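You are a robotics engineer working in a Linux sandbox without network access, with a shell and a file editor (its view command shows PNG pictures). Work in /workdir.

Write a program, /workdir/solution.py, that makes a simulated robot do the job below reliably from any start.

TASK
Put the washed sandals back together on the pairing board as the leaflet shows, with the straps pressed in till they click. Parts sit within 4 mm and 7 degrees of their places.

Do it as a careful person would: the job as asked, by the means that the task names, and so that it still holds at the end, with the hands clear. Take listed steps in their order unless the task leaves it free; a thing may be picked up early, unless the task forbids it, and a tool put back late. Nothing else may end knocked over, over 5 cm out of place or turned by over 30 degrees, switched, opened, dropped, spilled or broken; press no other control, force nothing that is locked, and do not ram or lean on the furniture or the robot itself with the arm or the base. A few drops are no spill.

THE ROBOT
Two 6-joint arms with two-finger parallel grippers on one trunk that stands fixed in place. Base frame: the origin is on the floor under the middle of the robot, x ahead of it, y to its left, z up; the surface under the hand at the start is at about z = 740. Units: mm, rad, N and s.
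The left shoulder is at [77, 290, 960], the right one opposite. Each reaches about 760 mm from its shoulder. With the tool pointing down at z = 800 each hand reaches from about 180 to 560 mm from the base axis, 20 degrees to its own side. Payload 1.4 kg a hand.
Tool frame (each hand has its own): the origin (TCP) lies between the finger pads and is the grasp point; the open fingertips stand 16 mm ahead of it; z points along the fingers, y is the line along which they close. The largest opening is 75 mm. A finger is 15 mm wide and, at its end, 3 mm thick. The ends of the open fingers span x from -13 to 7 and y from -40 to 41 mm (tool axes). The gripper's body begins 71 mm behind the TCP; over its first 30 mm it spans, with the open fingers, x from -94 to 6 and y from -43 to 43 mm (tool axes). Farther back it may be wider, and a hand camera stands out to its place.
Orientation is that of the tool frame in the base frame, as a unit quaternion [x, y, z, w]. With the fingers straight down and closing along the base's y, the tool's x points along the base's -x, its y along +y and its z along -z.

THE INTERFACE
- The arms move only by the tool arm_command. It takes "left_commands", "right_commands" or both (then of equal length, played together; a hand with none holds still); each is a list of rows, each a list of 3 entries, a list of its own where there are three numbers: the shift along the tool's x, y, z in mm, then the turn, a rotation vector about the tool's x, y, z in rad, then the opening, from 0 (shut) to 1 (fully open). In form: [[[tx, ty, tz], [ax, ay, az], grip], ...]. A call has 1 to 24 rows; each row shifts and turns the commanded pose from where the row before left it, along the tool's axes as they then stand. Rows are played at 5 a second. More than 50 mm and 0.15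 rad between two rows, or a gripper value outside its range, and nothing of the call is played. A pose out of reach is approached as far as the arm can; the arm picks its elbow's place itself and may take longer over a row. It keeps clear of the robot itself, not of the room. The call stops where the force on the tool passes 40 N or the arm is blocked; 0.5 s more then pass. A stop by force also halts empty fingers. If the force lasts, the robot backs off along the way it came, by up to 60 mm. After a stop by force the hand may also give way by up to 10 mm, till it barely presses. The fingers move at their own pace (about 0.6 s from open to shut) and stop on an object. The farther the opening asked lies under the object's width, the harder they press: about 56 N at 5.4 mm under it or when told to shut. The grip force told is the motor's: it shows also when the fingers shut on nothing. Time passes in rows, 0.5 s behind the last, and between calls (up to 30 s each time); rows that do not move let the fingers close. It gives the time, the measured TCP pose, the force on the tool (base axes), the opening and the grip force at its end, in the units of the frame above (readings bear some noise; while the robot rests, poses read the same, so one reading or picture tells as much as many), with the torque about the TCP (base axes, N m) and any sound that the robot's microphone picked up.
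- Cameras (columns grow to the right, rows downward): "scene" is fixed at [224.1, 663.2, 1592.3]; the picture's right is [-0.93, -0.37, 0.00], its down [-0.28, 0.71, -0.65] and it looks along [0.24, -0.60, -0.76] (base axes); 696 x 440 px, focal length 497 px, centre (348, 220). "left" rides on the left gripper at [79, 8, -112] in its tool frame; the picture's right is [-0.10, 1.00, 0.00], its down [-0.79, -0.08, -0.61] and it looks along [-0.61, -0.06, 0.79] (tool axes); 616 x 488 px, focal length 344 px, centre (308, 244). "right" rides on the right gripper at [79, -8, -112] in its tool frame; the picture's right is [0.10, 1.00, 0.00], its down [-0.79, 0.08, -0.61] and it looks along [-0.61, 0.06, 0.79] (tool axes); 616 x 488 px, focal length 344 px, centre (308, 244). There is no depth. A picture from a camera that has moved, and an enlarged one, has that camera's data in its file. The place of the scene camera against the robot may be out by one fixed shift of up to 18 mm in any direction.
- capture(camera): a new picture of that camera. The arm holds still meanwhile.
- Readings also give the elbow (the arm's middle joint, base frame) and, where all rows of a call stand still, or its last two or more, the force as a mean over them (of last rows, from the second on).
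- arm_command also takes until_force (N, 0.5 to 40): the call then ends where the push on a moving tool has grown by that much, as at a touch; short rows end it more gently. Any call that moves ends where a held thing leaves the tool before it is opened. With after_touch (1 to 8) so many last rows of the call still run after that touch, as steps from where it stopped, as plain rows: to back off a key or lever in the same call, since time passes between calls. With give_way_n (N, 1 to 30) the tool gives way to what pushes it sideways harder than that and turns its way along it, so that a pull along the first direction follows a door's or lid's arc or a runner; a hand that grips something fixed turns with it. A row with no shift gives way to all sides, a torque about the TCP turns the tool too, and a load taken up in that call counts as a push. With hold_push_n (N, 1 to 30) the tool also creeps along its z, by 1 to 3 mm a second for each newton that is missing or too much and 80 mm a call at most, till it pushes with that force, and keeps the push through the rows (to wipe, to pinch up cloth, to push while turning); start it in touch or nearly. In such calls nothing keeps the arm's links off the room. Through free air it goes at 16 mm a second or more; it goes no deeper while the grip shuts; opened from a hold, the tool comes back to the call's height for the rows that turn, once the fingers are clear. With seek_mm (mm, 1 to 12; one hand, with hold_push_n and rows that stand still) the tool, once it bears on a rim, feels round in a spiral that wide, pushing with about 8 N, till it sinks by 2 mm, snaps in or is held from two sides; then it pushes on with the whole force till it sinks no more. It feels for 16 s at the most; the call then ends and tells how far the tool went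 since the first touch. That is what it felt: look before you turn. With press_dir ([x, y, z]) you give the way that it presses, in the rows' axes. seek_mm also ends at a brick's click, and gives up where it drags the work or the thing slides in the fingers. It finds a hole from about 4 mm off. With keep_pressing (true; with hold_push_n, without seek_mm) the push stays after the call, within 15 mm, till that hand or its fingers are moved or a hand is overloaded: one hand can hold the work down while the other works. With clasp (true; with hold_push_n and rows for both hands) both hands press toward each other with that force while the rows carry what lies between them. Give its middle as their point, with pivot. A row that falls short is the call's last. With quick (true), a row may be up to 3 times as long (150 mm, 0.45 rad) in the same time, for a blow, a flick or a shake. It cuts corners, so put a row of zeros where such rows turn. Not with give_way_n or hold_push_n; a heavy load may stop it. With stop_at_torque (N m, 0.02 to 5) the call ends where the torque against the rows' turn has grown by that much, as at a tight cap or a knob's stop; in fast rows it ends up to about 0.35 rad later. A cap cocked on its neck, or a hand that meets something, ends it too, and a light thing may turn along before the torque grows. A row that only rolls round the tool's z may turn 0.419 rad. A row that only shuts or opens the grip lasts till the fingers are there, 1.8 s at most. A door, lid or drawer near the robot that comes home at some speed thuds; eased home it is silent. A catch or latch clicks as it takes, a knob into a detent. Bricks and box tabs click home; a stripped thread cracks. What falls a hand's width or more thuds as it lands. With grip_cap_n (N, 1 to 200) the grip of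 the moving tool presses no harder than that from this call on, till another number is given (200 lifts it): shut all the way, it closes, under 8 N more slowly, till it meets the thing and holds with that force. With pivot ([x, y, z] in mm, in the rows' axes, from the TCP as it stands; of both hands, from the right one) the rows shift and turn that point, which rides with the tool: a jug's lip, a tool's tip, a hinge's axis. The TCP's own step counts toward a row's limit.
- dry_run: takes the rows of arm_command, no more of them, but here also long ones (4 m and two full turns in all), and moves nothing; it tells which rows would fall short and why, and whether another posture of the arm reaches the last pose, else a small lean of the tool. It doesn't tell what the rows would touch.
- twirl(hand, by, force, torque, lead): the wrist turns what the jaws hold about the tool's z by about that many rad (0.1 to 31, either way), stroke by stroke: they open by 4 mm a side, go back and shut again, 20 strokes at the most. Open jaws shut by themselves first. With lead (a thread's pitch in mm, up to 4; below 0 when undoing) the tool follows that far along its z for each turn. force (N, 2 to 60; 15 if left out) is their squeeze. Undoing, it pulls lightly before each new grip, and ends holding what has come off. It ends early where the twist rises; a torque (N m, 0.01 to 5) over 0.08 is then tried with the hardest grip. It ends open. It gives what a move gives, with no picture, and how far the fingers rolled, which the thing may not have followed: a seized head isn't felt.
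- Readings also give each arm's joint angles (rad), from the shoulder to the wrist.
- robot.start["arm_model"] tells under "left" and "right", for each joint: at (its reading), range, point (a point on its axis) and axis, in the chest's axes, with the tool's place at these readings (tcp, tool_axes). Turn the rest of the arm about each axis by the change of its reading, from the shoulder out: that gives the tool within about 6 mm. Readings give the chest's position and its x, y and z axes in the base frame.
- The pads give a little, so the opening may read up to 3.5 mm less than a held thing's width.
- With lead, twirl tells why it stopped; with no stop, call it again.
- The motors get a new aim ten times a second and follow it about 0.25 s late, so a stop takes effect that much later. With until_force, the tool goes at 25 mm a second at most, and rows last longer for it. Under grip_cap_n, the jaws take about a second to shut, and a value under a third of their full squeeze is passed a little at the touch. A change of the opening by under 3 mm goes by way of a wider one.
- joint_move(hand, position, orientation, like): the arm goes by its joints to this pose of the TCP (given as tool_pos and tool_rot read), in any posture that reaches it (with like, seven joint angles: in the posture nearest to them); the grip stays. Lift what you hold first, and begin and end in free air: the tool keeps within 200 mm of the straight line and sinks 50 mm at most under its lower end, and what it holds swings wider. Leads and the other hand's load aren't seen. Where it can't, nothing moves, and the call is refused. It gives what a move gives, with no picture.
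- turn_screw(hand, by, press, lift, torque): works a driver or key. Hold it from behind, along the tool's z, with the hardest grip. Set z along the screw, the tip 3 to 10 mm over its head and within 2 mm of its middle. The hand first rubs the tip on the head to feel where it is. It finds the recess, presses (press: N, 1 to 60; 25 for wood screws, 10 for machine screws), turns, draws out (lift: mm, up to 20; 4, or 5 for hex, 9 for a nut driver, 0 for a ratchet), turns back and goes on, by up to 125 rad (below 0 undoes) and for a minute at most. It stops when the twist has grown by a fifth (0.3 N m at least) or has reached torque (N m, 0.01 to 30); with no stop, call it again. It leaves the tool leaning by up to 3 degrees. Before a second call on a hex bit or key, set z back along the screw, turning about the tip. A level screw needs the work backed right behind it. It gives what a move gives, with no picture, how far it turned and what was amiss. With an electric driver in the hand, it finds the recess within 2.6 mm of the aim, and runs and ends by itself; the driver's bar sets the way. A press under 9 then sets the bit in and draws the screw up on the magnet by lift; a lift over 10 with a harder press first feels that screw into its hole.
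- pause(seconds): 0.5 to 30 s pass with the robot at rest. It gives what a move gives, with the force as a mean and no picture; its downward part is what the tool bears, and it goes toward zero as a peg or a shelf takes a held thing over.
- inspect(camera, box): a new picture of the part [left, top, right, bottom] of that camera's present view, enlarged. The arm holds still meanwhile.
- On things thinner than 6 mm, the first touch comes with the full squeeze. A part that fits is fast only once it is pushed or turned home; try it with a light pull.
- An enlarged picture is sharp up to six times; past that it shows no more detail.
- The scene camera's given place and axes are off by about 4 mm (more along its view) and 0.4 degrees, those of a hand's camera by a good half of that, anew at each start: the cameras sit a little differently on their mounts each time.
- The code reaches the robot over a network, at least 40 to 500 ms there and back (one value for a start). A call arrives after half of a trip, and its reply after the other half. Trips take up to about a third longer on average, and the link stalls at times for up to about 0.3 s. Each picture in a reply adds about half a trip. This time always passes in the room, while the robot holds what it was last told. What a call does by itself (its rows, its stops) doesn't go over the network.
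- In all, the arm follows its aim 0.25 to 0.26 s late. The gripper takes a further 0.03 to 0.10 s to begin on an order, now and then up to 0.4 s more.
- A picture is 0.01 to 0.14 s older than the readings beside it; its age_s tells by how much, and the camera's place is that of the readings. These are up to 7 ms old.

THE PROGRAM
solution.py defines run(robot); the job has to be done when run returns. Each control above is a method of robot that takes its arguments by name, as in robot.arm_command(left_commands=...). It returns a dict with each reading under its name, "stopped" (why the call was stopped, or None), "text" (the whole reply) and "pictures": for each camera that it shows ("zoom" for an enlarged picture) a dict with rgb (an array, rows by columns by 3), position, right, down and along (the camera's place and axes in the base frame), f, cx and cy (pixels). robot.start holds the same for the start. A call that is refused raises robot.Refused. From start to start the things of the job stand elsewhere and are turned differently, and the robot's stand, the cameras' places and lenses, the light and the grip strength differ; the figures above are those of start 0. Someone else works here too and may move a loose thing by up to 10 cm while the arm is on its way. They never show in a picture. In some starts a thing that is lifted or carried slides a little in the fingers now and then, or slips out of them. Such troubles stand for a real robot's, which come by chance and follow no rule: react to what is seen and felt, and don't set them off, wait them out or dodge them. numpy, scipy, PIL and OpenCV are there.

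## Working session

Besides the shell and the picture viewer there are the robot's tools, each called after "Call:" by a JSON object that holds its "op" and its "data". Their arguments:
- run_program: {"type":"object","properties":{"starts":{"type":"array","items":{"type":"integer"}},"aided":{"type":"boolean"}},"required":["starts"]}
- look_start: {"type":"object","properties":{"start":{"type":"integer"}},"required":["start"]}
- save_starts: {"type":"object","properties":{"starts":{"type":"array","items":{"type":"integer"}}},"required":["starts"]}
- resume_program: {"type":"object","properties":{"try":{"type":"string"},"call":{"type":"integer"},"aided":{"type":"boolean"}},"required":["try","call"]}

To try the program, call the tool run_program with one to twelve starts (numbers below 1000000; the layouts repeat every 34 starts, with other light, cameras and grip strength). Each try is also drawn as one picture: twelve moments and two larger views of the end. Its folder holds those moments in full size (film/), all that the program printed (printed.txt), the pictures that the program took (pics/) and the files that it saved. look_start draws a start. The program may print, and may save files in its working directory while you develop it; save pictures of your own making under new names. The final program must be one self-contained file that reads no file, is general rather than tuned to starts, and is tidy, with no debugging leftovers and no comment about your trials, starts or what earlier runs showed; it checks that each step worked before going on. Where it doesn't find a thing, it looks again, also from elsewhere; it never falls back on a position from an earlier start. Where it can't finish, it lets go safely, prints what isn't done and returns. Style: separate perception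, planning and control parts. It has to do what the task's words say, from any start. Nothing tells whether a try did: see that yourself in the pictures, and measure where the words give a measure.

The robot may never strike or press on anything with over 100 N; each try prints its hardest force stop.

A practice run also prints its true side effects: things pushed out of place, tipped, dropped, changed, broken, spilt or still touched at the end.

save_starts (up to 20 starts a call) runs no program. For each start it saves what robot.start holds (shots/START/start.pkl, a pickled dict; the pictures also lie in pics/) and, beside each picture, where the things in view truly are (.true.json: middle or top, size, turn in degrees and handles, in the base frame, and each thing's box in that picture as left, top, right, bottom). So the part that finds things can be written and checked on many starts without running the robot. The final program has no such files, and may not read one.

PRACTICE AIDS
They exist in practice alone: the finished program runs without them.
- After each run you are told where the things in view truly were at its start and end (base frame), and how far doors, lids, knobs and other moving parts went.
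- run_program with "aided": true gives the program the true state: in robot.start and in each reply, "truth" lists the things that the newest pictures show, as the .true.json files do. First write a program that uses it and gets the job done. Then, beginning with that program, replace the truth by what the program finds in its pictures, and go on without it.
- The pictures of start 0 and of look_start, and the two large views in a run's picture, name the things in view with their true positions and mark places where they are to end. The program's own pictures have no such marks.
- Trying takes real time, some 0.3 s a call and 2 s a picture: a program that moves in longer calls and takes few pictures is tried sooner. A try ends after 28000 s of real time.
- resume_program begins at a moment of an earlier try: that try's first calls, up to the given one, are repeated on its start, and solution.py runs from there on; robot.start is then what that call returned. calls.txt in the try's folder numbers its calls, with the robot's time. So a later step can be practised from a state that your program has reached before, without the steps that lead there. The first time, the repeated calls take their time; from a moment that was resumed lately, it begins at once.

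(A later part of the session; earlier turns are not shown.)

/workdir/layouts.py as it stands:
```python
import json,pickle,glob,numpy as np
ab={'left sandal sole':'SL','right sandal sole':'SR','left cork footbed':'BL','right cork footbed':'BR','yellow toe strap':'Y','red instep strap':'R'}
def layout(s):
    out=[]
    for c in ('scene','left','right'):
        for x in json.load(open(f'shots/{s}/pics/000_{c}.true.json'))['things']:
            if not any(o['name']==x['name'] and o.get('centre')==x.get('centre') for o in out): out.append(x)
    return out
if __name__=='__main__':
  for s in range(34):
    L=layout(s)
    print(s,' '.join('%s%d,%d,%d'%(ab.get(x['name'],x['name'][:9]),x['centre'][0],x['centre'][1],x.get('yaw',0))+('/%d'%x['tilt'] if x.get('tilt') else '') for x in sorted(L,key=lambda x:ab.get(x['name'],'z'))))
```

```bash
cd /workdir && cat src/g_*.py src/f_*.py
```

```text
# ======================================================================================
# Control: one soft arm. Each joint trails its aim by its friction, so the aims lead by
# that much; how much is learnt from every move.
# ======================================================================================

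STIFFNESS = np.array([80.0, 80.0, 80.0, 10.0, 10.0, 10.0]) * 1000
JOINT_LEVERS = np.array([480.0, 480.0, 350.0, 270.0, 250.0, 250.0])
SHOULDER = np.eye(6)[1]
# The way each joint last moves in a swoop, and how far it comes.
SWOOP_SENSE = np.array([-1.0, 1.0, 1.0, -1.0, 1.0, -1.0])
SWOOP_RUN = np.array([0.018, 0.042, 0.036, 0.03, 0.028, 0.028])


class Mishap(Exception):
    """Something went otherwise than planned; the step begins again from a new look."""


def paced(corners, pace):
    """Joint angles row by row through these corners, at up to `pace` mm a row, easing in and out."""
    corners = np.array(corners)
    marks = np.concatenate([[0], np.cumsum(np.abs(np.diff(corners, axis=0) * JOINT_LEVERS).max(1) + 1e-6)])
    left, step = [0.0], 2.0
    while left[-1] + step < marks[-1]:
        left.append(left[-1] + step)
        step = min(pace, 1.7 * step, 8.0 + 0.45 * (marks[-1] - left[-1]))
    return np.column_stack([np.interp(marks[-1] - np.array(left[::-1]), marks, column) for column in corners.T])


class Arm:
    def __init__(self, robot, world, hand):
        self.robot, self.world, self.hand = robot, world, hand
        self.drag, self.sag = np.array([6.0, 22.0, 20.0, 14.0, 10.0, 9.0]) / 1000, np.zeros(6)
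        self.swoop_lag, self.clicks = None, 0
        self.take(robot.start)
        self.aim, self.grip = self.joints, min(1.0, self.opening / FULL_OPENING)

    def take(self, reply):
        """Keep a reply's readings. The tool's place is read more finely than the joints and sharpens them."""
        joints = joints_from_reading(self.hand, reply[self.hand + "_joint angles"])
        moves = jacobian(self.hand, joints)[:3]
        gap = reply[self.hand + "_tool_pos"] - tool_pose(self.hand, joints)[:3, 3]
        self.joints = joints + moves.T @ np.linalg.solve(moves @ moves.T + 200.0 ** 2 * np.eye(3), gap)
        self.opening, self.reply = reply[self.hand + "_gripper_width"], reply
        self.world.note_reading(self.hand, self.joints, self.opening)
        self.clicks += ("snap" in self.told("heard:")) - ("pop" in self.told("heard:"))

    def told(self, words):
        """The lines of the last reply that hold these words."""
        return " ".join(line for line in self.reply.get("text", "").splitlines() if words in line)

    def reset_aim(self):
        """Make the aim known again, at the place where the arm is."""
        T = tool_pose(self.hand, self.joints)
        self.aim = self.joints
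        try:
            self.take(self.robot.joint_move(hand=self.hand, position=T[:3, 3].tolist(),
                                            orientation=Rotation.from_matrix(T[:3, :3]).as_quat().tolist(),
                                            like=list(self.reply[self.hand + "_joint angles"])))
        except self.robot.Refused:
            pass

    def play(self, aims):
        """Send these aims, a row each or more."""
        rows = []
        for aim in aims:
            whole = inv(tool_pose(self.hand, self.aim)) @ tool_pose(self.hand, aim)
            parts = 1 + int(max(norm(whole[:3, 3]) / 46, norm(turn_of(whole)) / 0.14))
            poses = [tool_pose(self.hand, q) for q in np.linspace(self.aim, aim, parts + 1)]
            steps = [inv(a) @ b for a, b in zip(poses, poses[1:])]
            rows += [[step[:3, 3].tolist(), turn_of(step).tolist(), self.grip] for step in steps]
            self.aim = aim
        for first in range(0, len(rows), 24):
            try:
                self.take(self.robot.arm_command(**{self.hand + "_commands": rows[first:first + 24]}))
                trouble = self.reply["stopped"] or self.told("out of reach")
            except self.robot.Refused as refusal:
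                trouble = str(refusal)
            if trouble:
                self.reset_aim()
                raise Mishap(f"the {self.hand} arm did not get there: {trouble}")

    def follow(self, path, still=5):
        """Make the readings follow a path, row by row, and come to rest."""
        aims, last, sense, run = [self.aim], self.joints, np.zeros(6), np.zeros(6)
        for joints in path:
            step = joints - last
            moving = (np.abs(step) > 0.001) | (step * sense > 0)
            run = np.where(moving, np.abs(step) + run * (step * sense > 0), run)
            sense, last = np.where(moving, np.sign(step), sense), np.where(moving, joints, last)
            aims.append(np.where(moving, joints + self.sag + sense * self.drag, aims[-1]).clip(JOINT_LOW, JOINT_HIGH))
        self.play(aims[1:] + aims[-1:] * still)
        return sense * (run > 0.012)

    def move(self, *corners, pace=40.0, still=4):
        """Go through free air, and learn from what is left over at the end."""
        self.learn(self.follow(paced((self.joints,) + corners, pace), still))
        self.swoop_lag = None

    def learn(self, sense):
        surprise = np.clip(self.aim - self.joints - self.sag - sense * self.drag, -0.02, 0.02) * np.abs(sense)
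        self.sag += 0.25 * surprise
        self.drag = np.clip(self.drag + 0.2 * sense * surprise, 0, 0.05)

    def swoop(self, goal):
        """Lift the hand and bring it to these joints, the shoulder last.

        The joints stick and jump in small moves, but this one gesture leaves them short by the same amount each
        time, so that it can be allowed for.
        """
        first = self.swoop_lag is None
        lag = self.sag + SWOOP_SENSE * self.drag if first else self.swoop_lag
        aim, back = goal + lag, -SWOOP_SENSE * (SWOOP_RUN + 2 * self.drag)
        up, aside = back * SHOULDER, back * (1 - SHOULDER)
        lifted = self.aim + SHOULDER * np.minimum(aim + up - self.aim, 0)
        rows = 2 + int(np.abs((aim + back - lifted) * JOINT_LEVERS).max() / 25)
        aims = [(self.aim + lifted) / 2, *np.linspace(lifted, aim + back, rows + 1)]
        aims += [aim + up + share * aside for share in (1, 0.5, 0.17, 0, 0)]
        aims += [aim + share * up for share in (0.5, 0.3, 0.15, 0, 0, 0)]
        self.play(np.clip(aims, JOINT_LOW, JOINT_HIGH))
        self.swoop_lag = lag + (1.0 if first else 0.6) * (self.aim - self.joints - lag)

    def dip(self, turn):
        """After a swoop, go on down by the shoulder alone."""
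        self.play([self.aim + share * turn * SHOULDER for share in (0.4, 0.7, 1, 1, 1)])

    def push_down(self, force):
        """Push down so many newtons harder, with each joint bearing its share, so that none gives way."""
        lead = -force * jacobian(self.hand, self.joints)[2] / STIFFNESS
        self.play([self.aim + share * lead for share in (0.5, 1, 1, 1)])

    def relax(self):
        self.play(np.linspace(self.aim, self.joints + self.sag, 4)[1:])

    def set_fingers(self, opening, rows=1):
        self.grip = float(np.clip(opening / FULL_OPENING, 0, 1))
        self.play([self.aim] * rows)


# ======================================================================================
# Planning: how each sort of part may be gripped.
# ======================================================================================

FULL_OPENING, EMPTY_GRIP = 75.0, 1.0
FINGERTIP = np.array([(6.4, 0.0, 15.0), (-6.5, 0.0, 15.0)])
HALF_TURN = pose(turn=(0, 0, np.pi))
YAWS = np.arange(24) * np.pi / 12
TWISTS = np.radians([0, 15, -15, 26, -26])
# Where along a sole or a footbed it may be gripped, how deep, and at what cost.
SOLE_STATIONS = [(-48, 9.0, 0.0)]
BED_STATIONS = [(-18, 7.3, 0.0), (-36, 7.3, 0.5), (-55, 7.3, 2.0), (38, 7.3, 3.0), (-18, 5.0, 1.5), (-42, 5.0, 4.0)]
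ON_ITS_SIDE = pose((0, 0, BAND_WIDTH / 2), (0, -np.pi / 2, 0))
ALMOST_UPRIGHT = pose(turn=(0, -0.1, 0))

# The tool's pose on a part, the width between the fingers, a cost, and whether the part can be seated so.
Grasp = namedtuple("Grasp", "pose width cost seats", defaults=[True])


def grasp_from_above(x, y, top, depth, yaw, lean):
    """The tool's pose with the fingertips about x, y and reaching so deep below a top."""
    T = hand_down((0, 0, 0), yaw, lean)
    return shifted(T, (*((x, y) - apply(T, (3 * lean, 0, 11))[:2]), top - depth - apply(T, FINGERTIP)[:, 2].min()))


def flat_grasps(outline, top, mirrored, stations):
    """Grasps across a sole or a footbed."""
    inner, outer = outline[:15], outline[:13:-1]
    for x, depth, cost in stations:
        right, left = (np.interp([x - 5, x + 5], *flank.T) for flank in (inner, outer))
        middle = (left + right) / (-2 if mirrored else 2)
        for turn in (0, np.pi):
            for lean in np.radians(np.arange(0, 46, 5)):
                yaw = np.arctan2(middle[1] - middle[0], 10) + turn
                T = grasp_from_above(x, middle.mean(), top, depth, yaw, lean)
                yield Grasp(T, np.mean(left - right), cost + 2 * lean ** 2)


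def strap_grasps(colour):
    """Grasps of a standing strap: across its width at the pad or, to move the narrow one, across its whole arch."""
    for yaw in (np.pi / 2, -np.pi / 2):
        for cant in np.radians([0, 5, -5, 10, -10, 15, -15, 22, -22]):
            for lean in np.radians(np.arange(-14, 64, 7)):
                T = pose(turn=(0, 0, yaw)) @ pose(turn=(cant, 0, 0)) @ hand_down((0, 0, 0), 0, lean)
                T = shifted(T, (0, 0, STRAP_TOP[colour] - 4) - apply(T, (-2, 0, 2)))
                yield Grasp(T, BAND_WIDTH, 1.2 * lean ** 2 + 3 * abs(cant) + 14 * cant ** 2)
    for yaw in (0, np.pi) if colour == RED else ():
        for lean in np.radians(np.arange(0, 50, 7)):
            yield Grasp(grasp_from_above(2 * np.cos(yaw), 0, STRAP_TOP[colour], 30, yaw, lean), 68.5, 1.0 + lean ** 2, False)


def side_grasps(colour):
    """Grasps of a strap that lies on its side: anywhere along its arch to move it, slanting at a leg to stand it up."""
    to_strap, arch = inv(ON_ITS_SIDE), strap_arch(colour)
    for k in (1, 2, 3, 4, 6, 8, 9, 10, 11):
        (y, z), (dy, dz) = arch[k] + (0, 2.0 * (k == 6)), arch[k + 1] - arch[k - 1]
        for yaw in np.arctan2(dy, -dz) + np.array([0, np.pi]):
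            for lean in np.radians([5, 25, 44]):
                T = to_strap @ grasp_from_above(-z, y, BAND_WIDTH, 14, yaw, lean)
                yield Grasp(T, 9.0 if k == 6 else 5.5, 1 + lean + 2 * (k != 6), False)
    for side in (1, -1):
        for lean in np.radians([46, 50]):
            slope = side * (0.11 if colour == YELLOW else 0.04)
            T = to_strap @ grasp_from_above(-13, side * (STRAP_SPAN[colour] - 1), BAND_WIDTH, 15, slope, lean)
            yield Grasp(T, 4.5, 0.0, False)


def turned(rest, yaws):
    return [pose(turn=yaw * UP) @ rest for yaw in yaws]


class Kind:
    """One sort of thing: its shape, the hue and area it is found by, how it may lie and be gripped.

    `twins` are the turns that leave it the same.
    """

    def __init__(self, shape, hue, area, rests, grasps=(), lying_grasps=(), twins=()):
        self.shape, self.hue, self.area, self.rests, self.twins = shape, hue, area, rests, [np.eye(4), *twins]
        self.grasps, self.lying_grasps = list(grasps), list(lying_grasps)
        self.middle, self.height = (shape.corners.min(0) + shape.corners.max(0)) / 2, np.ptp(shape.corners[:, 2])
        self.flat, self.feet = self.height < 30, shape.corners[shape.corners[:, 2] < 0.1]
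        self.underside = np.vstack([self.feet * share for share in (1, 0.7, 0.3)]) if self.flat else shape.corners


BOARD = Kind(board_shape(), CORK, 45000, turned(pose(BOARD_SIZE[2] * UP), (-0.12, 0, 0.12)))
SOLES = {side: Kind(sole_shape(side == "right"), BLUE, 11500, turned(np.eye(4), YAWS),
                    flat_grasps(FOOT, SOLE_HEIGHT, side == "right", SOLE_STATIONS)) for side in HANDS}
BEDS = {side: Kind(footbed_shape(side == "right"), CORK, 8500, turned(np.eye(4), YAWS),
                   flat_grasps(inset(FOOT, BED_INSET), BED_HEIGHT, side == "right", BED_STATIONS)) for side in HANDS}
STRAPS = {colour: Kind(strap_shape(colour), colour, 1500, turned(np.eye(4), YAWS[:12]) + turned(ON_ITS_SIDE, YAWS),
                       strap_grasps(colour), side_grasps(colour), [HALF_TURN]) for colour in (YELLOW, RED)}


# ======================================================================================
# Planning: room for the hand, which grasp by which arm, and the way there.
# ======================================================================================

# Till the board is seen, the hands keep clear of leaflets as near as those behind a board here.
NEAREST_BOARD = np.array([420.0, 0.0, TABLE_Z])
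TRUNK_FRONT = 170.0
FREE_VIEW = np.array([-0.31, 0.0, 0.95])
CELL, GRID_CORNER, GRID_SIZE = 3.0, np.array([-100.0, -960.0]), (380, 640)


def hand_points(opening):
    """Points strewn over the fingers' ends, and over the rest of the hand with its camera."""
    def section(z):
        x0, x1, y0, y1 = (np.interp(z, FINGER[:, 0], FINGER[:, k]) for k in (1, 2, 3, 4))
        return [(x, side * (opening / 2 + y1), z) for side in (1, -1) for x in np.linspace(x0, x1, 2 + int((x1 - x0) / 30))]

    half = max(52.0, opening / 2 + 24)
    plate = [(x, y, z) for x in np.linspace(-94, 8, 4) for y in np.linspace(-half, half, 4) for z in (-55, -85)]
    camera = [(87 + x, y, -122 + z) for x, z in ((17, 0), (12, 12), (0, 17), (-17, 0), (-45, 6)) for y in (-20, 20)]
    motor = [(-44 + x, y, -190) for x, y in ((32, 0), (0, 32), (-32, 0), (0, -32))]
    return np.array(section(15) + section(4) + section(-8)), np.array(section(-22) + section(-38) + plate + camera + motor)


def spread_over(poses, points):
    return np.einsum("...ij,kj->...ki", poses[..., :3, :3], points, optimize=True) + poses[..., None, :3, 3]


class Ground:
    """How high things stand at each spot of the table, widened by three margins."""

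    def __init__(self, world, without=()):
        self.board = NEAREST_BOARD if world.things[0].pose is None else world.things[0].pose[:3, 3]
        x, y = (GRID_CORNER - self.board[:2])[:, None, None] + CELL * np.indices(GRID_SIZE)
        height = np.clip((x - LEAFLET_FOOT + 8) * LEAFLET_SLOPE, 0, LEAFLET_HEIGHT)
        height *= (np.abs(y - world.leaflet_y()) < LEAFLET_HALF_WIDTH) | (np.abs(y) > OTHER_LEAFLETS)
        height = (TABLE_Z + height).astype(np.float32)
        faces = [face for thing in world.known() if thing not in without for face in
                 apply(world.pose_of(thing), thing.kind.shape.faces[thing.kind.shape.paints != PLAIN])]
        for face in sorted(faces, key=lambda face: face[:, 2].max()):
            corners = np.round((face[:, 1::-1] - GRID_CORNER[::-1]) / CELL).astype(np.int32)
            cv2.fillConvexPoly(height, corners, float(face[:, 2].max()))
        self.heights = [cv2.dilate(height, cv2.getStructuringElement(cv2.MORPH_ELLIPSE, (n, n))) for n in (3, 7, 13)]

    def gaps(self, points, margin):
        cells = np.round((points[..., :2] - GRID_CORNER) / CELL).astype(int).clip(0, np.array(GRID_SIZE) - 1)
        return points[..., 2] - self.heights[margin][cells[..., 0], cells[..., 1]]

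    def crowding(self, poses, opening):
        """For each tool pose, a cost for coming near to things; it is infinite for touching them."""
        tips, body = (spread_over(poses, points) for points in hand_points(opening))
        touching = (self.gaps(tips, 0).min(-1) < 0) | (self.gaps(body, 1).min(-1) < 6) | (body[..., 0].min(-1) < TRUNK_FRONT)
        cost = 1.5 * (self.gaps(tips, 1).min(-1) < 1) + 2 * ramp(self.gaps(body, 2).min(-1), 25, 5)
        return np.where(touching, np.inf, cost)

    def free_places(self, kind, rest, chance, most=700):
        """Poses on the bare table where a part could be put down."""
        spots = np.mgrid[TABLE_EDGE + 40:150:22, -NEIGHBOURS:NEIGHBOURS:22, 0:1].reshape(3, -1).T + (*self.board[:2], TABLE_Z)
        rest = shifted(rest, -apply(rest, kind.middle) * (1, 1, 0))
        poses = np.tile(turned(rest, YAWS), (len(spots), 1, 1))
        poses = shifted(poses, np.repeat(spots, 24, 0))
        points = spread_over(poses, np.unique(np.round(kind.shape.corners / 12) * 12, axis=0))
        bare = points[..., 2] - self.gaps(points, 2) < TABLE_Z + 1
        x, y = np.moveaxis(points[..., :2] - self.board[:2], -1, 0)
        poses = poses[np.all(bare & (x > TABLE_EDGE + 15) & (np.abs(y) < NEIGHBOURS - 40), 1)]
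        return chance.permutation(poses)[:most]


def strain(joints, margin=1.0):
    """A cost for postures near the limits of the arm; it is infinite within this share of the safe margin."""
    room, elbow = joint_room(joints), joints[..., 2]
    return np.where((room < 0.07 * margin) | (elbow < 0.36 + 0.16 * margin), np.inf,
                    2 * ramp(room, 0.3, 0.07) ** 2 + 3 * ramp(elbow, 1.1, 0.52) ** 2 + 6 * ramp(elbow, 0.85, 0.52) ** 2)


class Transfer:
    """One carry: this hand takes a part with this grasp and brings it to this pose.

    Where the arm cannot meet the part squarely, it comes with a twist, and the closing fingers turn the part.
    """

    def __init__(self, cost, hand, grasp, twist, goal, final):
        self.cost, self.hand, self.twist, self.goal, self.final = cost, hand, pose(turn=twist * UP), goal, final
        self.grasp, self.width = self.twist @ grasp.pose, grasp.width
        self.opening = FULL_OPENING if twist else wide_enough(grasp)


def wide_enough(grasp):
    return min(FULL_OPENING, grasp.width + 22 + 30 * min(abs(grasp.pose[2, 1]), 0.4))


def awkwardness(grasp):
    """A cost for seating a part with a grasp that leans so far that the camera hardly sees the seat."""
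    lean = abs(np.arctan2(grasp.pose[2, 0], -grasp.pose[2, 2]))
    return 5 * ramp(lean, 0.55, 0.98) ** 2 if grasp.seats and lean < 0.9 else np.inf


class Planner:
    """Plans for one part, among the other things as they stand now."""

    def __init__(self, world, thing, chance):
        self.world, self.thing, self.chance = world, thing, chance
        self.ground = Ground(world, [] if thing is None else [thing] + world.riders(thing))

    def tool_costs(self, hand, poses, opening):
        """For each tool pose, the cost of getting there from straight above."""
        cost = sum(strain(self.world.joints_for(hand, shifted(poses, rise * UP))) for rise in (0, 28)) / 2
        reached = np.isfinite(cost)
        if reached.any():
            cost[reached] += self.ground.crowding(poses[reached], opening)
        return cost

    def grasp_costs(self, hand, poses, grasps, opening=None):
        """A table of costs, with a row for each pose of the part and a column for each grasp."""
        columns = [self.tool_costs(hand, poses @ grasp.pose, opening or wide_enough(grasp)) + grasp.cost / 2 for grasp in grasps]
        return np.reshape(columns, (len(grasps), len(poses))).T

    def take_costs(self, hand, grasps, twists):
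        """For each grasp, the cost of taking the part where it lies, and the twist that this needs."""
        here = self.world.pose_of(self.thing)
        cants = np.array([abs((here @ grasp.pose)[2, 1]) for grasp in grasps])
        table = np.vstack([self.grasp_costs(hand, here @ pose(turn=twist * UP)[None], grasps, twist and FULL_OPENING)
                           + 3 * (twist != 0) + 7 * twist ** 2 + 150 * abs(twist) * cants ** 2 for twist in twists])
        return table.min(0), np.array(twists)[table.argmin(0)]

    def transfer(self, goals=None, whim=0.0):
        """The first carry on the cheapest way to one of the goals, straight or by way of the table.

        A strap on its side is first stood up. Without goals the part is only put out of the way.
        """
        kind, here = self.thing.kind, self.world.pose_of(self.thing)
        lying = tilt_of(here) > 0.8
        grasps, rest = (kind.lying_grasps, ON_ITS_SIDE) if lying else (kind.grasps, np.eye(4))
        final = goals is not None and not lying
        if final:
            goal_costs = np.array([[awkwardness(grasp) for grasp in grasps]])
        else:
            aside = goals is None
            goals = self.ground.free_places(kind, ALMOST_UPRIGHT if lying else rest, self.chance)
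            goal_costs = (self.remoteness(goals) + aside * 6 * ramp(norm(goals[:, :2, 3] - here[:2, 3]), 150, 50))[:, None]
        takes, twists, puts, plans = {}, {}, {}, []
        for hand in HANDS:
            takes[hand], twists[hand] = self.take_costs(hand, grasps, TWISTS[:1] if lying else TWISTS)
            takes[hand] += whim * self.chance.random(len(grasps))
            table = self.grasp_costs(hand, goals, grasps) + goal_costs
            puts[hand] = table.min(0, initial=np.inf)
            for k in np.flatnonzero(np.isfinite(takes[hand] + puts[hand])):
                cost, goal = takes[hand][k] + puts[hand][k], goals[table[:, k].argmin()]
                plans.append(Transfer(cost, hand, grasps[k], twists[hand][k], goal, final))
        if min([plan.cost for plan in plans], default=np.inf) > 4:
            plans += self.stopovers(grasps, rest, takes, twists, puts)
        return min(plans, key=lambda plan: plan.cost, default=None)

    def remoteness(self, places):
        """A cost for places far from the board or near the table's edge."""
        offsets = places[:, :2, 3] - self.ground.board[:2]
        return norm(offsets + (80, 0)) / 250 + 1.5 * ramp(offsets[:, 0] - TABLE_EDGE, 130, 40)

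    def nearest_free_place(self, hand):
        """Where a part that is held anyhow can best be put down."""
        kind, here = self.thing.kind, self.world.pose_of(self.thing)
        rests = [np.eye(4)] + [ON_ITS_SIDE @ twin for twin in kind.twins if not kind.flat]
        places = np.vstack([self.ground.free_places(kind, rest, self.chance) for rest in rests])
        costs = self.tool_costs(hand, places @ inv(self.thing.pose), self.world.opening[hand] + 18)
        costs += norm(places[:, :2, 3] - here[:2, 3]) / 100 + 8 * (places[:, 2, 2] < 0.5)
        return places[costs.argmin()] if np.isfinite(costs).any() else None

    def stopovers(self, grasps, rest, takes, twists, puts):
        places = self.ground.free_places(self.thing.kind, rest, self.chance)

        def table(hand, costs):
            best = [k for k in np.argsort(costs)[:30] if np.isfinite(costs[k])]
            return best, self.grasp_costs(hand, places, [grasps[k] for k in best]) + costs[best]

        onward = np.hstack([table(hand, puts[hand])[1] for hand in HANDS]).min(1, initial=30.0)
        onward += 4 + self.remoteness(places)
        for hand in HANDS:
            best, costs = table(hand, takes[hand])
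            costs += onward[:, None]
            if np.isfinite(costs).any():
                place, k = np.unravel_index(costs.argmin(), costs.shape)
                yield Transfer(costs[place, k], hand, grasps[best[k]], twists[hand][best[k]], places[place], False)

    def raised(self, hand, T, rise, back=0.0):
        """Joints for a tool pose lifted and drawn back, leaning outward as far as the arm needs it."""
        out = unit((T[:3, 3] - ARM_BASE[hand]) * (1, 1, 0))
        leans = np.arange(0, 0.8, 0.04)
        poses = np.array([pose(turn=lean * np.cross(out, UP)) @ T for lean in leans])
        poses[:, :3, 3] = T[:3, 3] + rise * UP - back * out
        joints = self.world.joints_for(hand, poses)
        best = np.argmin(np.minimum(strain(joints), 60 - 100 * np.minimum(joint_room(joints), 0.3)) + 14 * leans)
        return joints[best].clip(JOINT_LOW + (0.05, 0.05, 0.25, 0.05, 0.05, 0.05), JOINT_HIGH - 0.05)

    def viewpoint(self, hand, point, distance, yaw=None):
        """Joints that show this point in the free part of the hand's picture, from about so far and from this side."""
        heading = np.arctan2(*(point - ARM_BASE[hand])[1::-1])
        choices = [(turn, lean, share) for turn in np.arange(-1.6, 1.7, 0.2) for lean in np.arange(-0.2, 0.9, 0.1)
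                   for share in (1.0, 0.85, 0.7)]
        poses = np.array([hand_down(point, (heading if yaw is None else yaw) + turn, lean)
                          @ pose(-camera_mount(hand)[:3, 3] - share * distance * FREE_VIEW) for turn, lean, share in choices])
        joints, (turn, lean, share) = self.world.joints_for(hand, poses), np.transpose(choices)
        cost = np.minimum(strain(joints) + self.ground.crowding(shifted(poses, -25 * UP), FULL_OPENING), 1000)
        return joints[np.argmin(cost + 2 * np.abs(turn) + 4 * lean ** 2 - 5 * share)].clip(JOINT_LOW, JOINT_HIGH)

    def route(self, hand, goal):
        """Corners of a low way to these joints that is clear of things and keeps a load over the table."""
        world = self.world
        points, start = np.vstack(hand_points(FULL_OPENING)), world.joints[hand]
        loaded = self.thing is not None and self.thing.carrier == hand
        if loaded:
            points = np.vstack([points, apply(self.thing.pose, np.vstack([self.thing.kind.shape.corners, self.thing.kind.middle]))])

        def trouble(corners):
            poses = np.array([world.tool_at(hand, q) for a, b in zip(corners, corners[1:])
                              for q in np.linspace(a, b, 2 + int(np.abs(b - a).max() / 0.035))])
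            swept = spread_over(poses, points)
            cost = np.maximum(18 - self.ground.gaps(swept, 2).min(1), 0) + 20 * np.maximum(3 - self.ground.gaps(swept, 0).min(1), 0)
            cost += np.maximum(TRUNK_FRONT - swept[..., 0].min(1), 0)
            if loaded:
                cost += 0.1 * np.maximum(self.ground.board[0] + TABLE_EDGE + 30 - swept[:, -1, 0], 0)
            steps = np.diff(poses[:, :3, 3], axis=0)
            low = ramp(swept[1:, :, 2].min(1) - TABLE_Z, STRAP_TOP[RED] + 8, 0)
            return cost.sum() + 0.03 * norm(steps).sum() + 0.15 * low @ norm(steps[:, :2])

        here, there = world.pose_of(hand), world.tool_at(hand, goal)
        ways = [[goal]]
        for rise in (0, 25, 50, 85, 130):
            first, last = self.raised(hand, here, rise), self.raised(hand, there, rise)
            halfway = world.tool_at(hand, (first + last) / 2)
            ways += [[first, goal], [last, goal], [first, last, goal]]
            ways += [[first, self.raised(hand, halfway, 10, back), last, goal] for back in (-50, 60)]
            ways += [[first, self.raised(hand, here, rise, back), self.raised(hand, there, rise, back / 3), last, goal]
                     for back in (70, 160)]
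            ways += [[first, self.raised(hand, there, rise, back), last, goal] for back in (70, 160)]
        return min(ways, key=lambda way: trouble([start] + way) + 0.3 * len(way))
```

```bash
cd /workdir && cat src/b_*.py src/x_debug.py; cat L; cat ins.py; cat vv.py; cat tr.py
```

```text
# ======================================================================================
# Perception: the shapes of the things. Each has its origin under its middle (the board:
# on its top), x toward the toes and y to the left. Right-hand parts are mirror images.
# ======================================================================================

NONE, BLUE, RED, YELLOW, CORK, BARK, WHITE, WOOD, PRINT, PLAIN, BLACK = range(11)

FOOT = np.array([
    (-96.4, 0.0), (-94.3, -7.5), (-90.7, -15.2), (-82.4, -21.6), (-73.0, -25.8), (-56.4, -27.6), (-26.6, -24.6),
    (-1.2, -24.8), (27.9, -34.9), (48.3, -37.7), (68.1, -37.3), (83.4, -31.9), (92.0, -23.4), (95.6, -16.4),
    (96.4, -9.7), (93.5, -1.1), (83.8, 13.2), (68.5, 26.2), (48.0, 36.3), (28.3, 37.8), (-1.7, 33.5),
    (-26.7, 29.9), (-56.8, 27.6), (-72.6, 26.1), (-81.7, 22.2), (-90.5, 15.7), (-94.3, 8.1)])
SOLE_HEIGHT, SOLE_FLOOR, RIM = 15.6, 9.9, 4.0
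LUG_LENGTH, LUG_OUT, SLOT_LENGTH, SLOT_WIDTH = 27.7, 5.8, 21.2, 4.8
BED_HEIGHT, BED_FLANK, BED_INSET, BED_TOP_INSET = 13.95, 12.8, 5.08, 5.6
STRAP_X = {YELLOW: 40.9, RED: -17.95}
STRAP_SPAN = {YELLOW: 41.47, RED: 35.47}
STRAP_RISE = {YELLOW: 31.75, RED: 47.75}
STRAP_TOP = {YELLOW: 47.3, RED: 63.25}
BAND_WIDTH, BAND_THICK, TAB_WIDTH, TAB_THICK, TAB_LENGTH = 27.95, 3.45, 19.9, 3.25, 10.0
ARCH_POWER = 0.75
PAD_SIZE, PAD_BEVEL = np.array([27.8, 21.9]), 0.9
PAD_HEIGHT = {YELLOW: 4.9, RED: 5.3}
BOARD_SIZE = np.array([228.5, 249.5, 11.8])
SEAT = np.array([0.45, 58.2])
PEGS = np.array([(-101.7, 0.4), (-60.0, 32.8), (-59.3, -32.8), (69.6, 32.0), (69.6, -42.6), (101.9, -9.9)])
PEG_RADIUS, PEG_HEIGHT = 3.3, 9.0
# Sections of a finger in the tool frame: z, x from, x to, y from, y to (y counted from the jaw).
FINGER = np.array([(-69.0, -80.0, 8.0, 4.0, 24.0), (-52.0, -68.7, 7.8, 4.2, 22.2),
                   (-13.5, -29.4, 6.85, 0.5, 7.1), (14.1, -6.5, 6.4, -0.2, 2.5)])


def inset(outline, by):
    """An anticlockwise outline with each side moved inward."""
    along = unit(np.roll(outline, -1, 0) - outline)
    after = np.stack([-along[:, 1], along[:, 0]], 1)
    before = np.roll(after, 1, 0)
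    return outline + by * (before + after) / (1 + np.sum(before * after, 1))[:, None]


def level(outline, z):
    return np.column_stack([outline, np.full(len(outline), float(z))])


def oblong(x, y, length, width):
    return np.array([(-1, -1), (1, -1), (1, 1), (-1, 1)]) * (length / 2, width / 2) + (x, y)


class Shape:
    """Flat four-cornered faces, each with its paint, and the edges that a picture may show."""

    def __init__(self):
        self.faces, self.paints, self.edges = [], [], []

    def face(self, corners, paint):
        self.faces.append(corners)
        self.paints.append(paint)

    def loop(self, ring):
        self.edges += list(zip(ring, np.roll(ring, -1, 0)))

    def band(self, low, high, paint, ribs=False):
        for i in range(len(low)):
            self.face([low[i - 1], low[i], high[i], high[i - 1]], paint)
        if ribs:
            self.edges += list(zip(low, high))

    def lid(self, ring, paint):
        """Cover a ring that begins at its smallest x and turns back in x only once."""
        i, j = 0, len(ring) - 1
        while j - i > 1:
            if ring[i + 1][0] < ring[j - 1][0]:
                self.face([ring[j], ring[i], ring[i + 1], ring[i + 1]], paint)
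                i += 1
            else:
                self.face([ring[j], ring[i], ring[j - 1], ring[j - 1]], paint)
                j -= 1

    def stack(self, rings, paint, top_paint, ribs=False):
        for low, high in zip(rings, rings[1:]):
            self.band(low, high, paint, ribs)
        for ring in rings:
            self.loop(ring)
        self.lid(rings[-1], top_paint)

    def prism(self, outline, bottom, top, paint, edges=True):
        low, high = level(outline, bottom), level(outline, top)
        self.band(low, high, paint, ribs=edges and len(outline) == 4)
        self.lid(high, paint)
        if len(outline) == 4:
            self.face(low[::-1], paint)
        if edges:
            self.loop(low)
            self.loop(high)

    def finish(self, mirrored=False):
        flip = (1, -1, 1) if mirrored else (1, 1, 1)
        self.faces = (np.array(self.faces, float) * flip)[:, ::flip[1]]
        self.edges = np.array(self.edges, float) * flip
        self.paints = np.array(self.paints)
        self.normals = unit(np.cross(self.faces[:, 2] - self.faces[:, 0], self.faces[:, 3] - self.faces[:, 1]))
        self.corners = np.unique(self.faces.reshape(-1, 3), axis=0)
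        return self

    def edge_points(self, spacing):
        """Points strewn along the edges, and the edge's direction at each."""
        run = self.edges[:, 1] - self.edges[:, 0]
        counts = np.maximum(1, np.round(norm(run) / spacing).astype(int))
        which = np.repeat(np.arange(len(run)), counts)
        share = np.concatenate([(np.arange(n) + 0.5) / n for n in counts])
        return self.edges[which, 0] + share[:, None] * run[which], unit(run[which])


def sole_shape(mirrored):
    shape, inner = Shape(), inset(FOOT, RIM)
    shape.stack([level(FOOT, 0), level(FOOT, SOLE_HEIGHT), level(inner, SOLE_HEIGHT), level(inner, SOLE_FLOOR)], BLUE, BLUE)
    for colour in (YELLOW, RED):
        x, span = STRAP_X[colour], STRAP_SPAN[colour]
        for side in (1, -1):
            flank = inset(FOOT, 1.5)[side * FOOT[:, 1] > 20][::-side]
            ends = x + side * np.array([-0.5, 0.5]) * LUG_LENGTH
            roots, tip = np.interp(ends, flank[:, 0], flank[:, 1]), side * (span + LUG_OUT)
            lug = np.array([(ends[0], roots[0]), (ends[1], roots[1]), (ends[1], tip), (ends[0], tip)])
            slot = oblong(x, side * span, side * SLOT_LENGTH, side * SLOT_WIDTH)
            rings = [level(lug, 0), level(lug, SOLE_HEIGHT), level(slot, SOLE_HEIGHT), level(slot, 4)]
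            for k in range(3):
                shape.band(rings[k], rings[k + 1], BLUE, ribs=k == 0)
                shape.loop(rings[k])
            shape.face(rings[3], BLUE)
    return shape.finish(mirrored)


def footbed_shape(mirrored):
    shape, flank = Shape(), inset(FOOT, BED_INSET)
    shape.stack([level(flank, 0), level(flank, BED_FLANK), level(inset(FOOT, BED_TOP_INSET), BED_HEIGHT)], BARK, CORK)
    return shape.finish(mirrored)


def strap_arch(colour):
    """The middle line of a strap's band, as y and z."""
    angles = np.linspace(0, np.pi, 13)
    circle = np.column_stack([np.cos(angles), np.sin(angles)]).round(9)
    return np.sign(circle) * np.abs(circle) ** ARCH_POWER * (STRAP_SPAN[colour], STRAP_RISE[colour]) + (0, TAB_LENGTH)


def strap_shape(colour):
    shape, arch, span, top = Shape(), strap_arch(colour), STRAP_SPAN[colour], STRAP_TOP[colour]
    outward = unit(np.gradient(arch, axis=0)[:, ::-1] * (1, -1))
    rails = np.array([[(x, *(middle + out * normal)) for x, out in oblong(0, 0, BAND_WIDTH, BAND_THICK)]
                      for middle, normal in zip(arch, outward)])
    for low, high in zip(rails, rails[1:]):
        shape.band(low, high, colour, ribs=True)
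    for ring in rails:
        shape.edges.append((ring[2], ring[3]))
    shape.face(rails[0][::-1], colour)
    shape.face(rails[-1], colour)
    for side in (1, -1):
        shape.prism(oblong(0, side * span, TAB_WIDTH, TAB_THICK), 0, TAB_LENGTH, colour)
    pad = oblong(0, 0, *PAD_SIZE)
    shape.stack([level(pad, top - PAD_HEIGHT[colour]), level(pad, top - PAD_BEVEL), level(inset(pad, PAD_BEVEL), top)],
                WHITE, WHITE, ribs=True)
    return shape.finish()


def board_shape():
    shape = Shape()
    shape.prism(oblong(0, 0, *BOARD_SIZE[:2]), -BOARD_SIZE[2], 0, WOOD)
    angles = np.pi + np.arange(6) * np.pi / 3
    for side in (1, -1):
        ring = level((inset(FOOT, -0.1) + SEAT) * (1, side), 0.1)
        ring = ring if side > 0 else np.roll(ring[::-1], 1, 0)
        shape.lid(ring, PRINT)
        shape.loop(ring)
        for peg in (PEGS + SEAT) * (1, side):
            around = peg + (PEG_RADIUS + 1) * np.column_stack([np.cos(angles), np.sin(angles)])
            shape.prism(around, 0, PEG_HEIGHT, PLAIN, edges=False)
    return shape.finish()


def gripper_shape(opening):
    shape = Shape()
    for side in (1, -1):
        rings = [level(oblong((x0 + x1) / 2, side * (opening + y0 + y1) / 2, x1 - x0, y1 - y0), z)
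                 for z, x0, x1, y0, y1 in FINGER]
        for k in range(3):
            shape.band(rings[k], rings[k + 1], BLACK, ribs=k > 0)
        shape.face(rings[0][::-1], BLACK)
        shape.face(rings[-1], BLACK)
        shape.loop(rings[-1])
    shape.prism(oblong(-45, 0, 100, opening + 56), -110, -62, PLAIN, edges=False)
    return shape.finish()




import time as _time, pickle as _pickle, traceback as _tb
from PIL import Image as _Image
np.set_printoptions(precision=1,suppress=True,linewidth=200)
_S=dict(n=0,clock=0,pic=None,fits=[],job=None,t0=_time.time(),calls=0,shots=[])
_F=open('log.txt','w')
def log(*a): print('%4d'%_S['clock'],*a,file=_F,flush=True)
def deg(v): return (offset_of(v) if np.ndim(v)==2 else v)*[1,1,1,57.3,57.3,57.3]
def _flush():
    pic=_S['pic']
    if pic is None: return
    im=np.ascontiguousarray(np.clip(pic.rgb*175,0,255).astype(np.uint8));text='%d'%_S['n']
    for n,f in _S['fits']:
        text+=' %s %.2f'%(n,f.share)
        o=getattr(f,'_outline',None)
        if o is None: continue
        for p in pic.pixels(apply(f.pose,o.points)): cv2.circle(im,tuple(np.round(p*16).astype(int).tolist()),12,(0,255,0) if f.share>.6 else (255,0,255),-1,cv2.LINE_AA,4)
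    cv2.putText(im,text,(3,14),0,0.5,(255,255,255),3);cv2.putText(im,text,(3,14),0,0.5,(0,0,0),1)
    _S['shots'].append(cv2.imencode('.jpg',im[...,::-1],[cv2.IMWRITE_JPEG_QUALITY,80])[1]);_S['pic']=None;_S['fits']=[]
def short(t): return ['board','SL','SR','BL','BR','Y1','Y2','R1','R2'][(t.block.start-24)//6]
def wrapm(cls,name):
    def deco(fn):
        old=getattr(cls,name)
        setattr(cls,name,lambda s,*a,**k:fn(old,s,*a,**k))
    return deco
@wrapm(Outline,'__init__')
def _(old,s,*a,**k): old(s,*a,**k);_S['outline']=s
@wrapm(Fit,'__init__')
def _(old,s,*a,**k): old(s,*a,**k);s._outline=_S['outline']
@wrapm(Arm,'take')
def _(old,s,r):
    _S['clock']=r['clock'];old(s,r)
    x=[l for l in r['text'].split('\n') if l and not l.startswith(('left_','right_','chest','clock','left joints','right joints','stops so far'))]
    if (x or r['stopped']) and r['clock']>0: log('TOLD',s.hand,r['stopped'],x)
class _Spy:
    def __init__(s,r): s.r=r;s.last={}
    def __getattr__(s,n):
        f=getattr(s.r,n)
        if n not in ('capture','inspect'): return f
        def g(**k):
            r=f(**k)
            if 'heard' in r['text']: log('TOLD in picture',r['text'])
            _S.setdefault('truth',{})[_S['n']+1]=r.get('truth')
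            return r
        return g
@wrapm(Bench,'picture')
def _(old,s,hand,*a,**k):
    _flush();p=old(s,hand,*a,**k);_S['pic']=p;_S['n']+=1;w=s.world
    _S.setdefault('states',[]).append(dict(hand=hand,grey=p.grey,f=p.f,c=p.centre,errors=w.errors.copy(),cov=w.covariance.astype(np.float32),mount=dict(w.mount),joints=dict(w.joints),opening=dict(w.opening),things=[(t.pose,t.carrier if t.carrier is None or t.carrier in HANDS else w.things.index(t.carrier)) for t in w.things]))
    return p
@wrapm(World,'fit')
def _(old,s,hand,pic,t,*a,**k): f=old(s,hand,pic,t,*a,**k);_S['last']=f;return f
@wrapm(World,'observe')
def _(old,s,hand,pic,t,*a,**k):
    ok=old(s,hand,pic,t,*a,**k);f=_S['last'];_S['fits'].append((short(t),f))
    log('      p%d'%_S['n'],hand[0],short(t),'%.2f/%d'%(f.share,f.count),deg(inv(f.guess)@f.pose),'' if ok else 'UNSEEN');return ok
@wrapm(Search,'identify')
def _(old,s,things,*a):
    ok=old(s,things,*a)
    for t in things:
        if t.pose is not None: _S['fits'].append((short(t),_S['last']));log('   p%d found'%_S['n'],short(t),apply(t.pose,t.kind.middle),'yaw %.0f tilt %.0f share %.2f'%(np.degrees(yaw_of(t.pose)),np.degrees(tilt_of(t.pose)),_S['last'].share))
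    return ok
@wrapm(Search,'find_load')
def _(old,s,t,*a):
    was=t.pose;_S['learnt']=None;ok=old(s,t,*a);f=_S['learnt'] or _S['last'];_S['fits'].append((short(t),f));d=deg(inv(was)@t.pose)
    log('      p%d'%_S['n'] if ok and abs(d).max()<3 else '  SLID p%d'%_S['n'],'load',short(t),'%.2f/%d'%(f.share,f.count),d,'' if ok else 'UNSEEN');return ok
@wrapm(World,'learn')
def _(old,s,f): _S['learnt']=f;old(s,f)
@wrapm(World,'forget')
def _(old,s,t): log('    forget',short(t),_tb.extract_stack()[-3].name);old(s,t)
@wrapm(Bench,'pick')
def _(old,s,t,p):
    M=t.pose@p.grasp
    log('PICK',short(t),p.hand,'cost %.1f final %d'%(p.cost,p.final),'at %.0f'%p.grasp[0,3],'lean %.0f cant %.0f tw %.0f'%(np.degrees(np.arctan2(-M[2,0],-M[2,2])),np.degrees(np.arcsin(M[2,1])),np.degrees(yaw_of(p.twist))),'from %.0f,%.0f,%.0f'%(*t.pose[:2,3],np.degrees(yaw_of(t.pose))),'to %.0f,%.0f,%.0f'%(*p.goal[:2,3],np.degrees(yaw_of(p.goal))))
    n=_S['n'];old(s,t,p);log('  in hand',min([deg(w@inv(p.twist)@p.grasp@t.pose) for w in t.kind.twins],key=lambda e:norm(e[3:])),'width',s.arms[p.hand].opening,'reaches',_S['n']-n-2)
@wrapm(Job,'look_closely')
def _(old,s,h,t,seat,*a):
    z=old(s,h,t,seat,*a);who=_tb.extract_stack()[-3].name;_S['seq']=_S.get('seq','')+('s' if who=='line_up' else 'D')
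    log('    p%d'%_S['n'],who,deg(s.misfit(t,s.home(seat))),'feet %.1f..%.1f'%(z.min(),z.max()));return z
@wrapm(Job,'bring_to')
def _(old,s,*a): _S['seq']+='b';old(s,*a)
@wrapm(Job,'centre_sandal')
def _(old,s,h,seat): _S['seq']+='/';old(s,h,seat);log('  centred',deg(s.misfit(seat.part,s.home(seat))))
@wrapm(Arm,'push_down')
def _(old,s,f): _S['seq']+='P';old(s,f)
@wrapm(Job,'sits')
def _(old,s,t,seat):
    r=old(s,t,seat)
    if _tb.extract_stack()[-3].name=='doubtful': log('    sits' if r else '  SITS NOT',short(t),deg(s.misfit(t,s.home(seat))))
    return r
@wrapm(Job,'put_in')
def _(old,s,h,t,seat):
    _S['seq']=''
    try: old(s,h,t,seat)
    finally: log('PUT_IN',short(t),seat.part is not None,_S['seq'],deg(s.misfit(t,s.home(seat))) if t.pose is not None and seat.base.pose is not None else '');log('    drag',s.arms[h].drag*1e3,'sag',s.arms[h].sag*1e3)
@wrapm(Job,'check_seats')
def _(old,s): n=_S['n'];old(s);log('CHECK views',_S['n']-n,'empty',[q.name for q in s.seats if q.part is None][:2])
@wrapm(Mishap,'__init__')
def _(old,s,*a): old(s,*a);log('MISHAP p%d'%_S['n'],*a)
_run=run
def run(robot):
    try: _run(_Spy(robot))
    finally:
        _flush();_pickle.dump((_S['shots'],_S.get('states'),_S.get('truth')),open('dbg.pkl','wb'));log('END pics',_S['n'],'real %.0f cpu %.0f'%(_time.time()-_S['t0'],_time.process_time()))
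#!/bin/sh
# usage: ./L 019 [level]  level 0: headlines, 1: + in hand, 2: + details
for d in runs/$1*; do echo "== $d"; case ${2:-0} in 0) grep -E '^ *[0-9]+ ([A-Z]|  [A-Z])' $d/log.txt | grep -v "heard: snap'\]$";; 1) grep -E '^ *[0-9]+ {1,3}[A-Za-z]' $d/log.txt;; 2) grep -v '      p' $d/log.txt;; esac | cut -c1-170; done
import sys,re
r,s=sys.argv[1].split('_');L=open(f'runs/{r}_start{s}/log.txt').read().split('\n');on=0;out=''
for l in L:
    if ' PICK ' in l: on=l.split()[2]==sys.argv[2] and 'final 1' in l
    if not on: continue
    if 'PICK' in l or 'in hand' in l or 'SLID' in l: print(re.sub(' +',' ',l)[:90])
    elif re.search('dip_in|pressed_in' if len(sys.argv)<4 else 'line_up|dip_in|pressed_in',l): print(re.sub(' +',' ',l[5:]))
import sys,pickle,cv2,numpy as np,glob
exec(open('dbg.py').read())
ims=[]
for a in sys.argv[1:]:
    if '_' in a: r,s=a.split('_');S=pickle.load(open(f'runs/{r}_start{s}/dbg.pkl','rb'))[0]
    else: ims.append(cv2.imdecode(S[int(a)-1],1)[...,::-1])
n=len(ims);k=.85 if n<=4 else .7 if n<=6 else .58
sheet([cv2.resize(i,None,fx=k,fy=k,interpolation=cv2.INTER_AREA) for i in ims],min(n,2 if n<=4 else 3 if n<=6 else 4))
import pickle,sys
from layouts import ab
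T=pickle.load(open(sys.argv[1]+'/dbg.pkl','rb'))[2];last={}
for n,t in T.items():
    for x in (t['things'] if isinstance(t,dict) else t) or []:
        k=ab.get(x['name'],x['name'])
        if k in sys.argv[2].split(','):
            v=(x.get('centre'),x.get('yaw'))
            if last.get(k)!=v: print('p%d'%n,k,*v,end=' | ');last[k]=v
```

```bash
cd /workdir && grep -n "PICK Y2" runs/025_start62/log.txt; awk '/PICK Y2/{f=1} f{print} /PUT_IN Y2/{if(f) exit}' runs/025_start62/log.txt | cut -c1-150; python3 tr.py runs/025_start62 SL,Y1,Y2 | fold -w 200 | tail -15
```

```text
194: 415 PICK Y2 left cost 1.3 final 1 at -0 lean -14 cant -10 tw 0 from 392,102,166 to 590,106,0
 415 PICK Y2 left cost 1.3 final 1 at -0 lean -14 cant -10 tw 0 from 392,102,166 to 590,106,0
 424       p68 l Y2 0.83/63 [ 5.4  1.8  0.2 -0.2 -0.7  0.2] 
 428       p69 l Y2 0.89/82 [ 2.2  0.4 -0.5 -0.1 -0.3 -0. ] 
 433       p70 load Y2 0.99/73 [ 0.2  0.2  0.5  0.2 -0.2  0.2] 
 433   in hand [ 0.5  1.8 -1.3  0.  -0.2  0.2] width 27.2 reaches 1
 446       p71 l SL 0.81/137 [ 3.4  1.5  0.2  0.1 -0.4 -0.1] 
 446       p71 load Y2 0.89/68 [ 0.  -0.3  0.3 -0.2 -0.1 -0.2] 
 450       p72 l SL 0.73/259 [-0.5 -2.4  0.  -0.3 -0.  -0.3] 
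 450   SLID p72 load Y2 0.79/99 [ 2.4 -1.1 -0.  -1.8 -3.2 -0.7] 
 450     p72 line_up [ 7.6  0.9 13.9 -1.3 -4.2 -0.4] feet 12.2..15.6
 455       p73 l SL 0.82/322 [ 1.2 -0.6  0.1 -0.1 -0.2 -0. ] 
 455       p73 load Y2 0.94/104 [ 0.  -0.1 -0.4 -0.4  0.1 -0.1] 
 455     p73 line_up [ 2.1  2.3 17.8 -0.3 -0.3  0.2] feet 17.6..18.1
 459       p74 l SL 0.78/316 [ 0.2 -0.4  0.1 -0.  -0.1 -0. ] 
 459       p74 load Y2 0.96/110 [ 0.1  0.  -0.1 -0.  -0.1 -0. ] 
 459     p74 line_up [-0.9  0.5 10.3  0.1 -0.2  0. ] feet 10.2..10.5
 461       p75 l SL 0.75/284 [ 0.8 -0.2  0.1 -0.  -0.1  0.2] 
 461       p75 load Y2 0.85/101 [-0.2  0.3  1.   1.2  0.1  0.3] 
 461     p75 dip_in [0.4 0.2 6.3 1.3 0.1 0.2] feet 5.3..7.2
 465 TOLD left None ['heard: snap']
 467       p76 l board 0.99/94 [ 0.9  2.8 -0.6  0.   0.1  0.2] 
 467       p76 l SL 0.46/79 [ 2.   1.6  1.  -0.   0.  -0.4] UNSEEN
 467   centred [-1.7 -1.   0.9 -0.1  0.2  0.1]
 474 PUT_IN Y2 True sssDbP/ [ 0.  0.  0.  0. -0. -0.]
p1 SL [511.0, 249.0, 748.0] -167.0 | p10 SL [505.0, 249.0, 781.0] -167.0 | p11 SL [398.0, 271.0, 781.0] -75.0 | p12 SL [398.0, 271.0, 748.0] -74.0 | p16 SL [395.0, 271.0, 789.0] -75.0 | p17 SL [556.0,
 109.0, 793.0] 0.0 | p18 SL [562.0, 106.0, 772.0] 0.0 | p19 SL [558.0, 107.0, 760.0] 0.0 | p76 SL [560.0, 108.0, 765.0] 0.0 | p77 SL [564.0, 108.0, 764.0] 0.0 | p112 SL [564.0, 109.0, 764.0] -1.0 | p1
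13 SL [564.0, 109.0, 765.0] -2.0 | p114 SL [564.0, 109.0, 764.0] -1.0 | 
```

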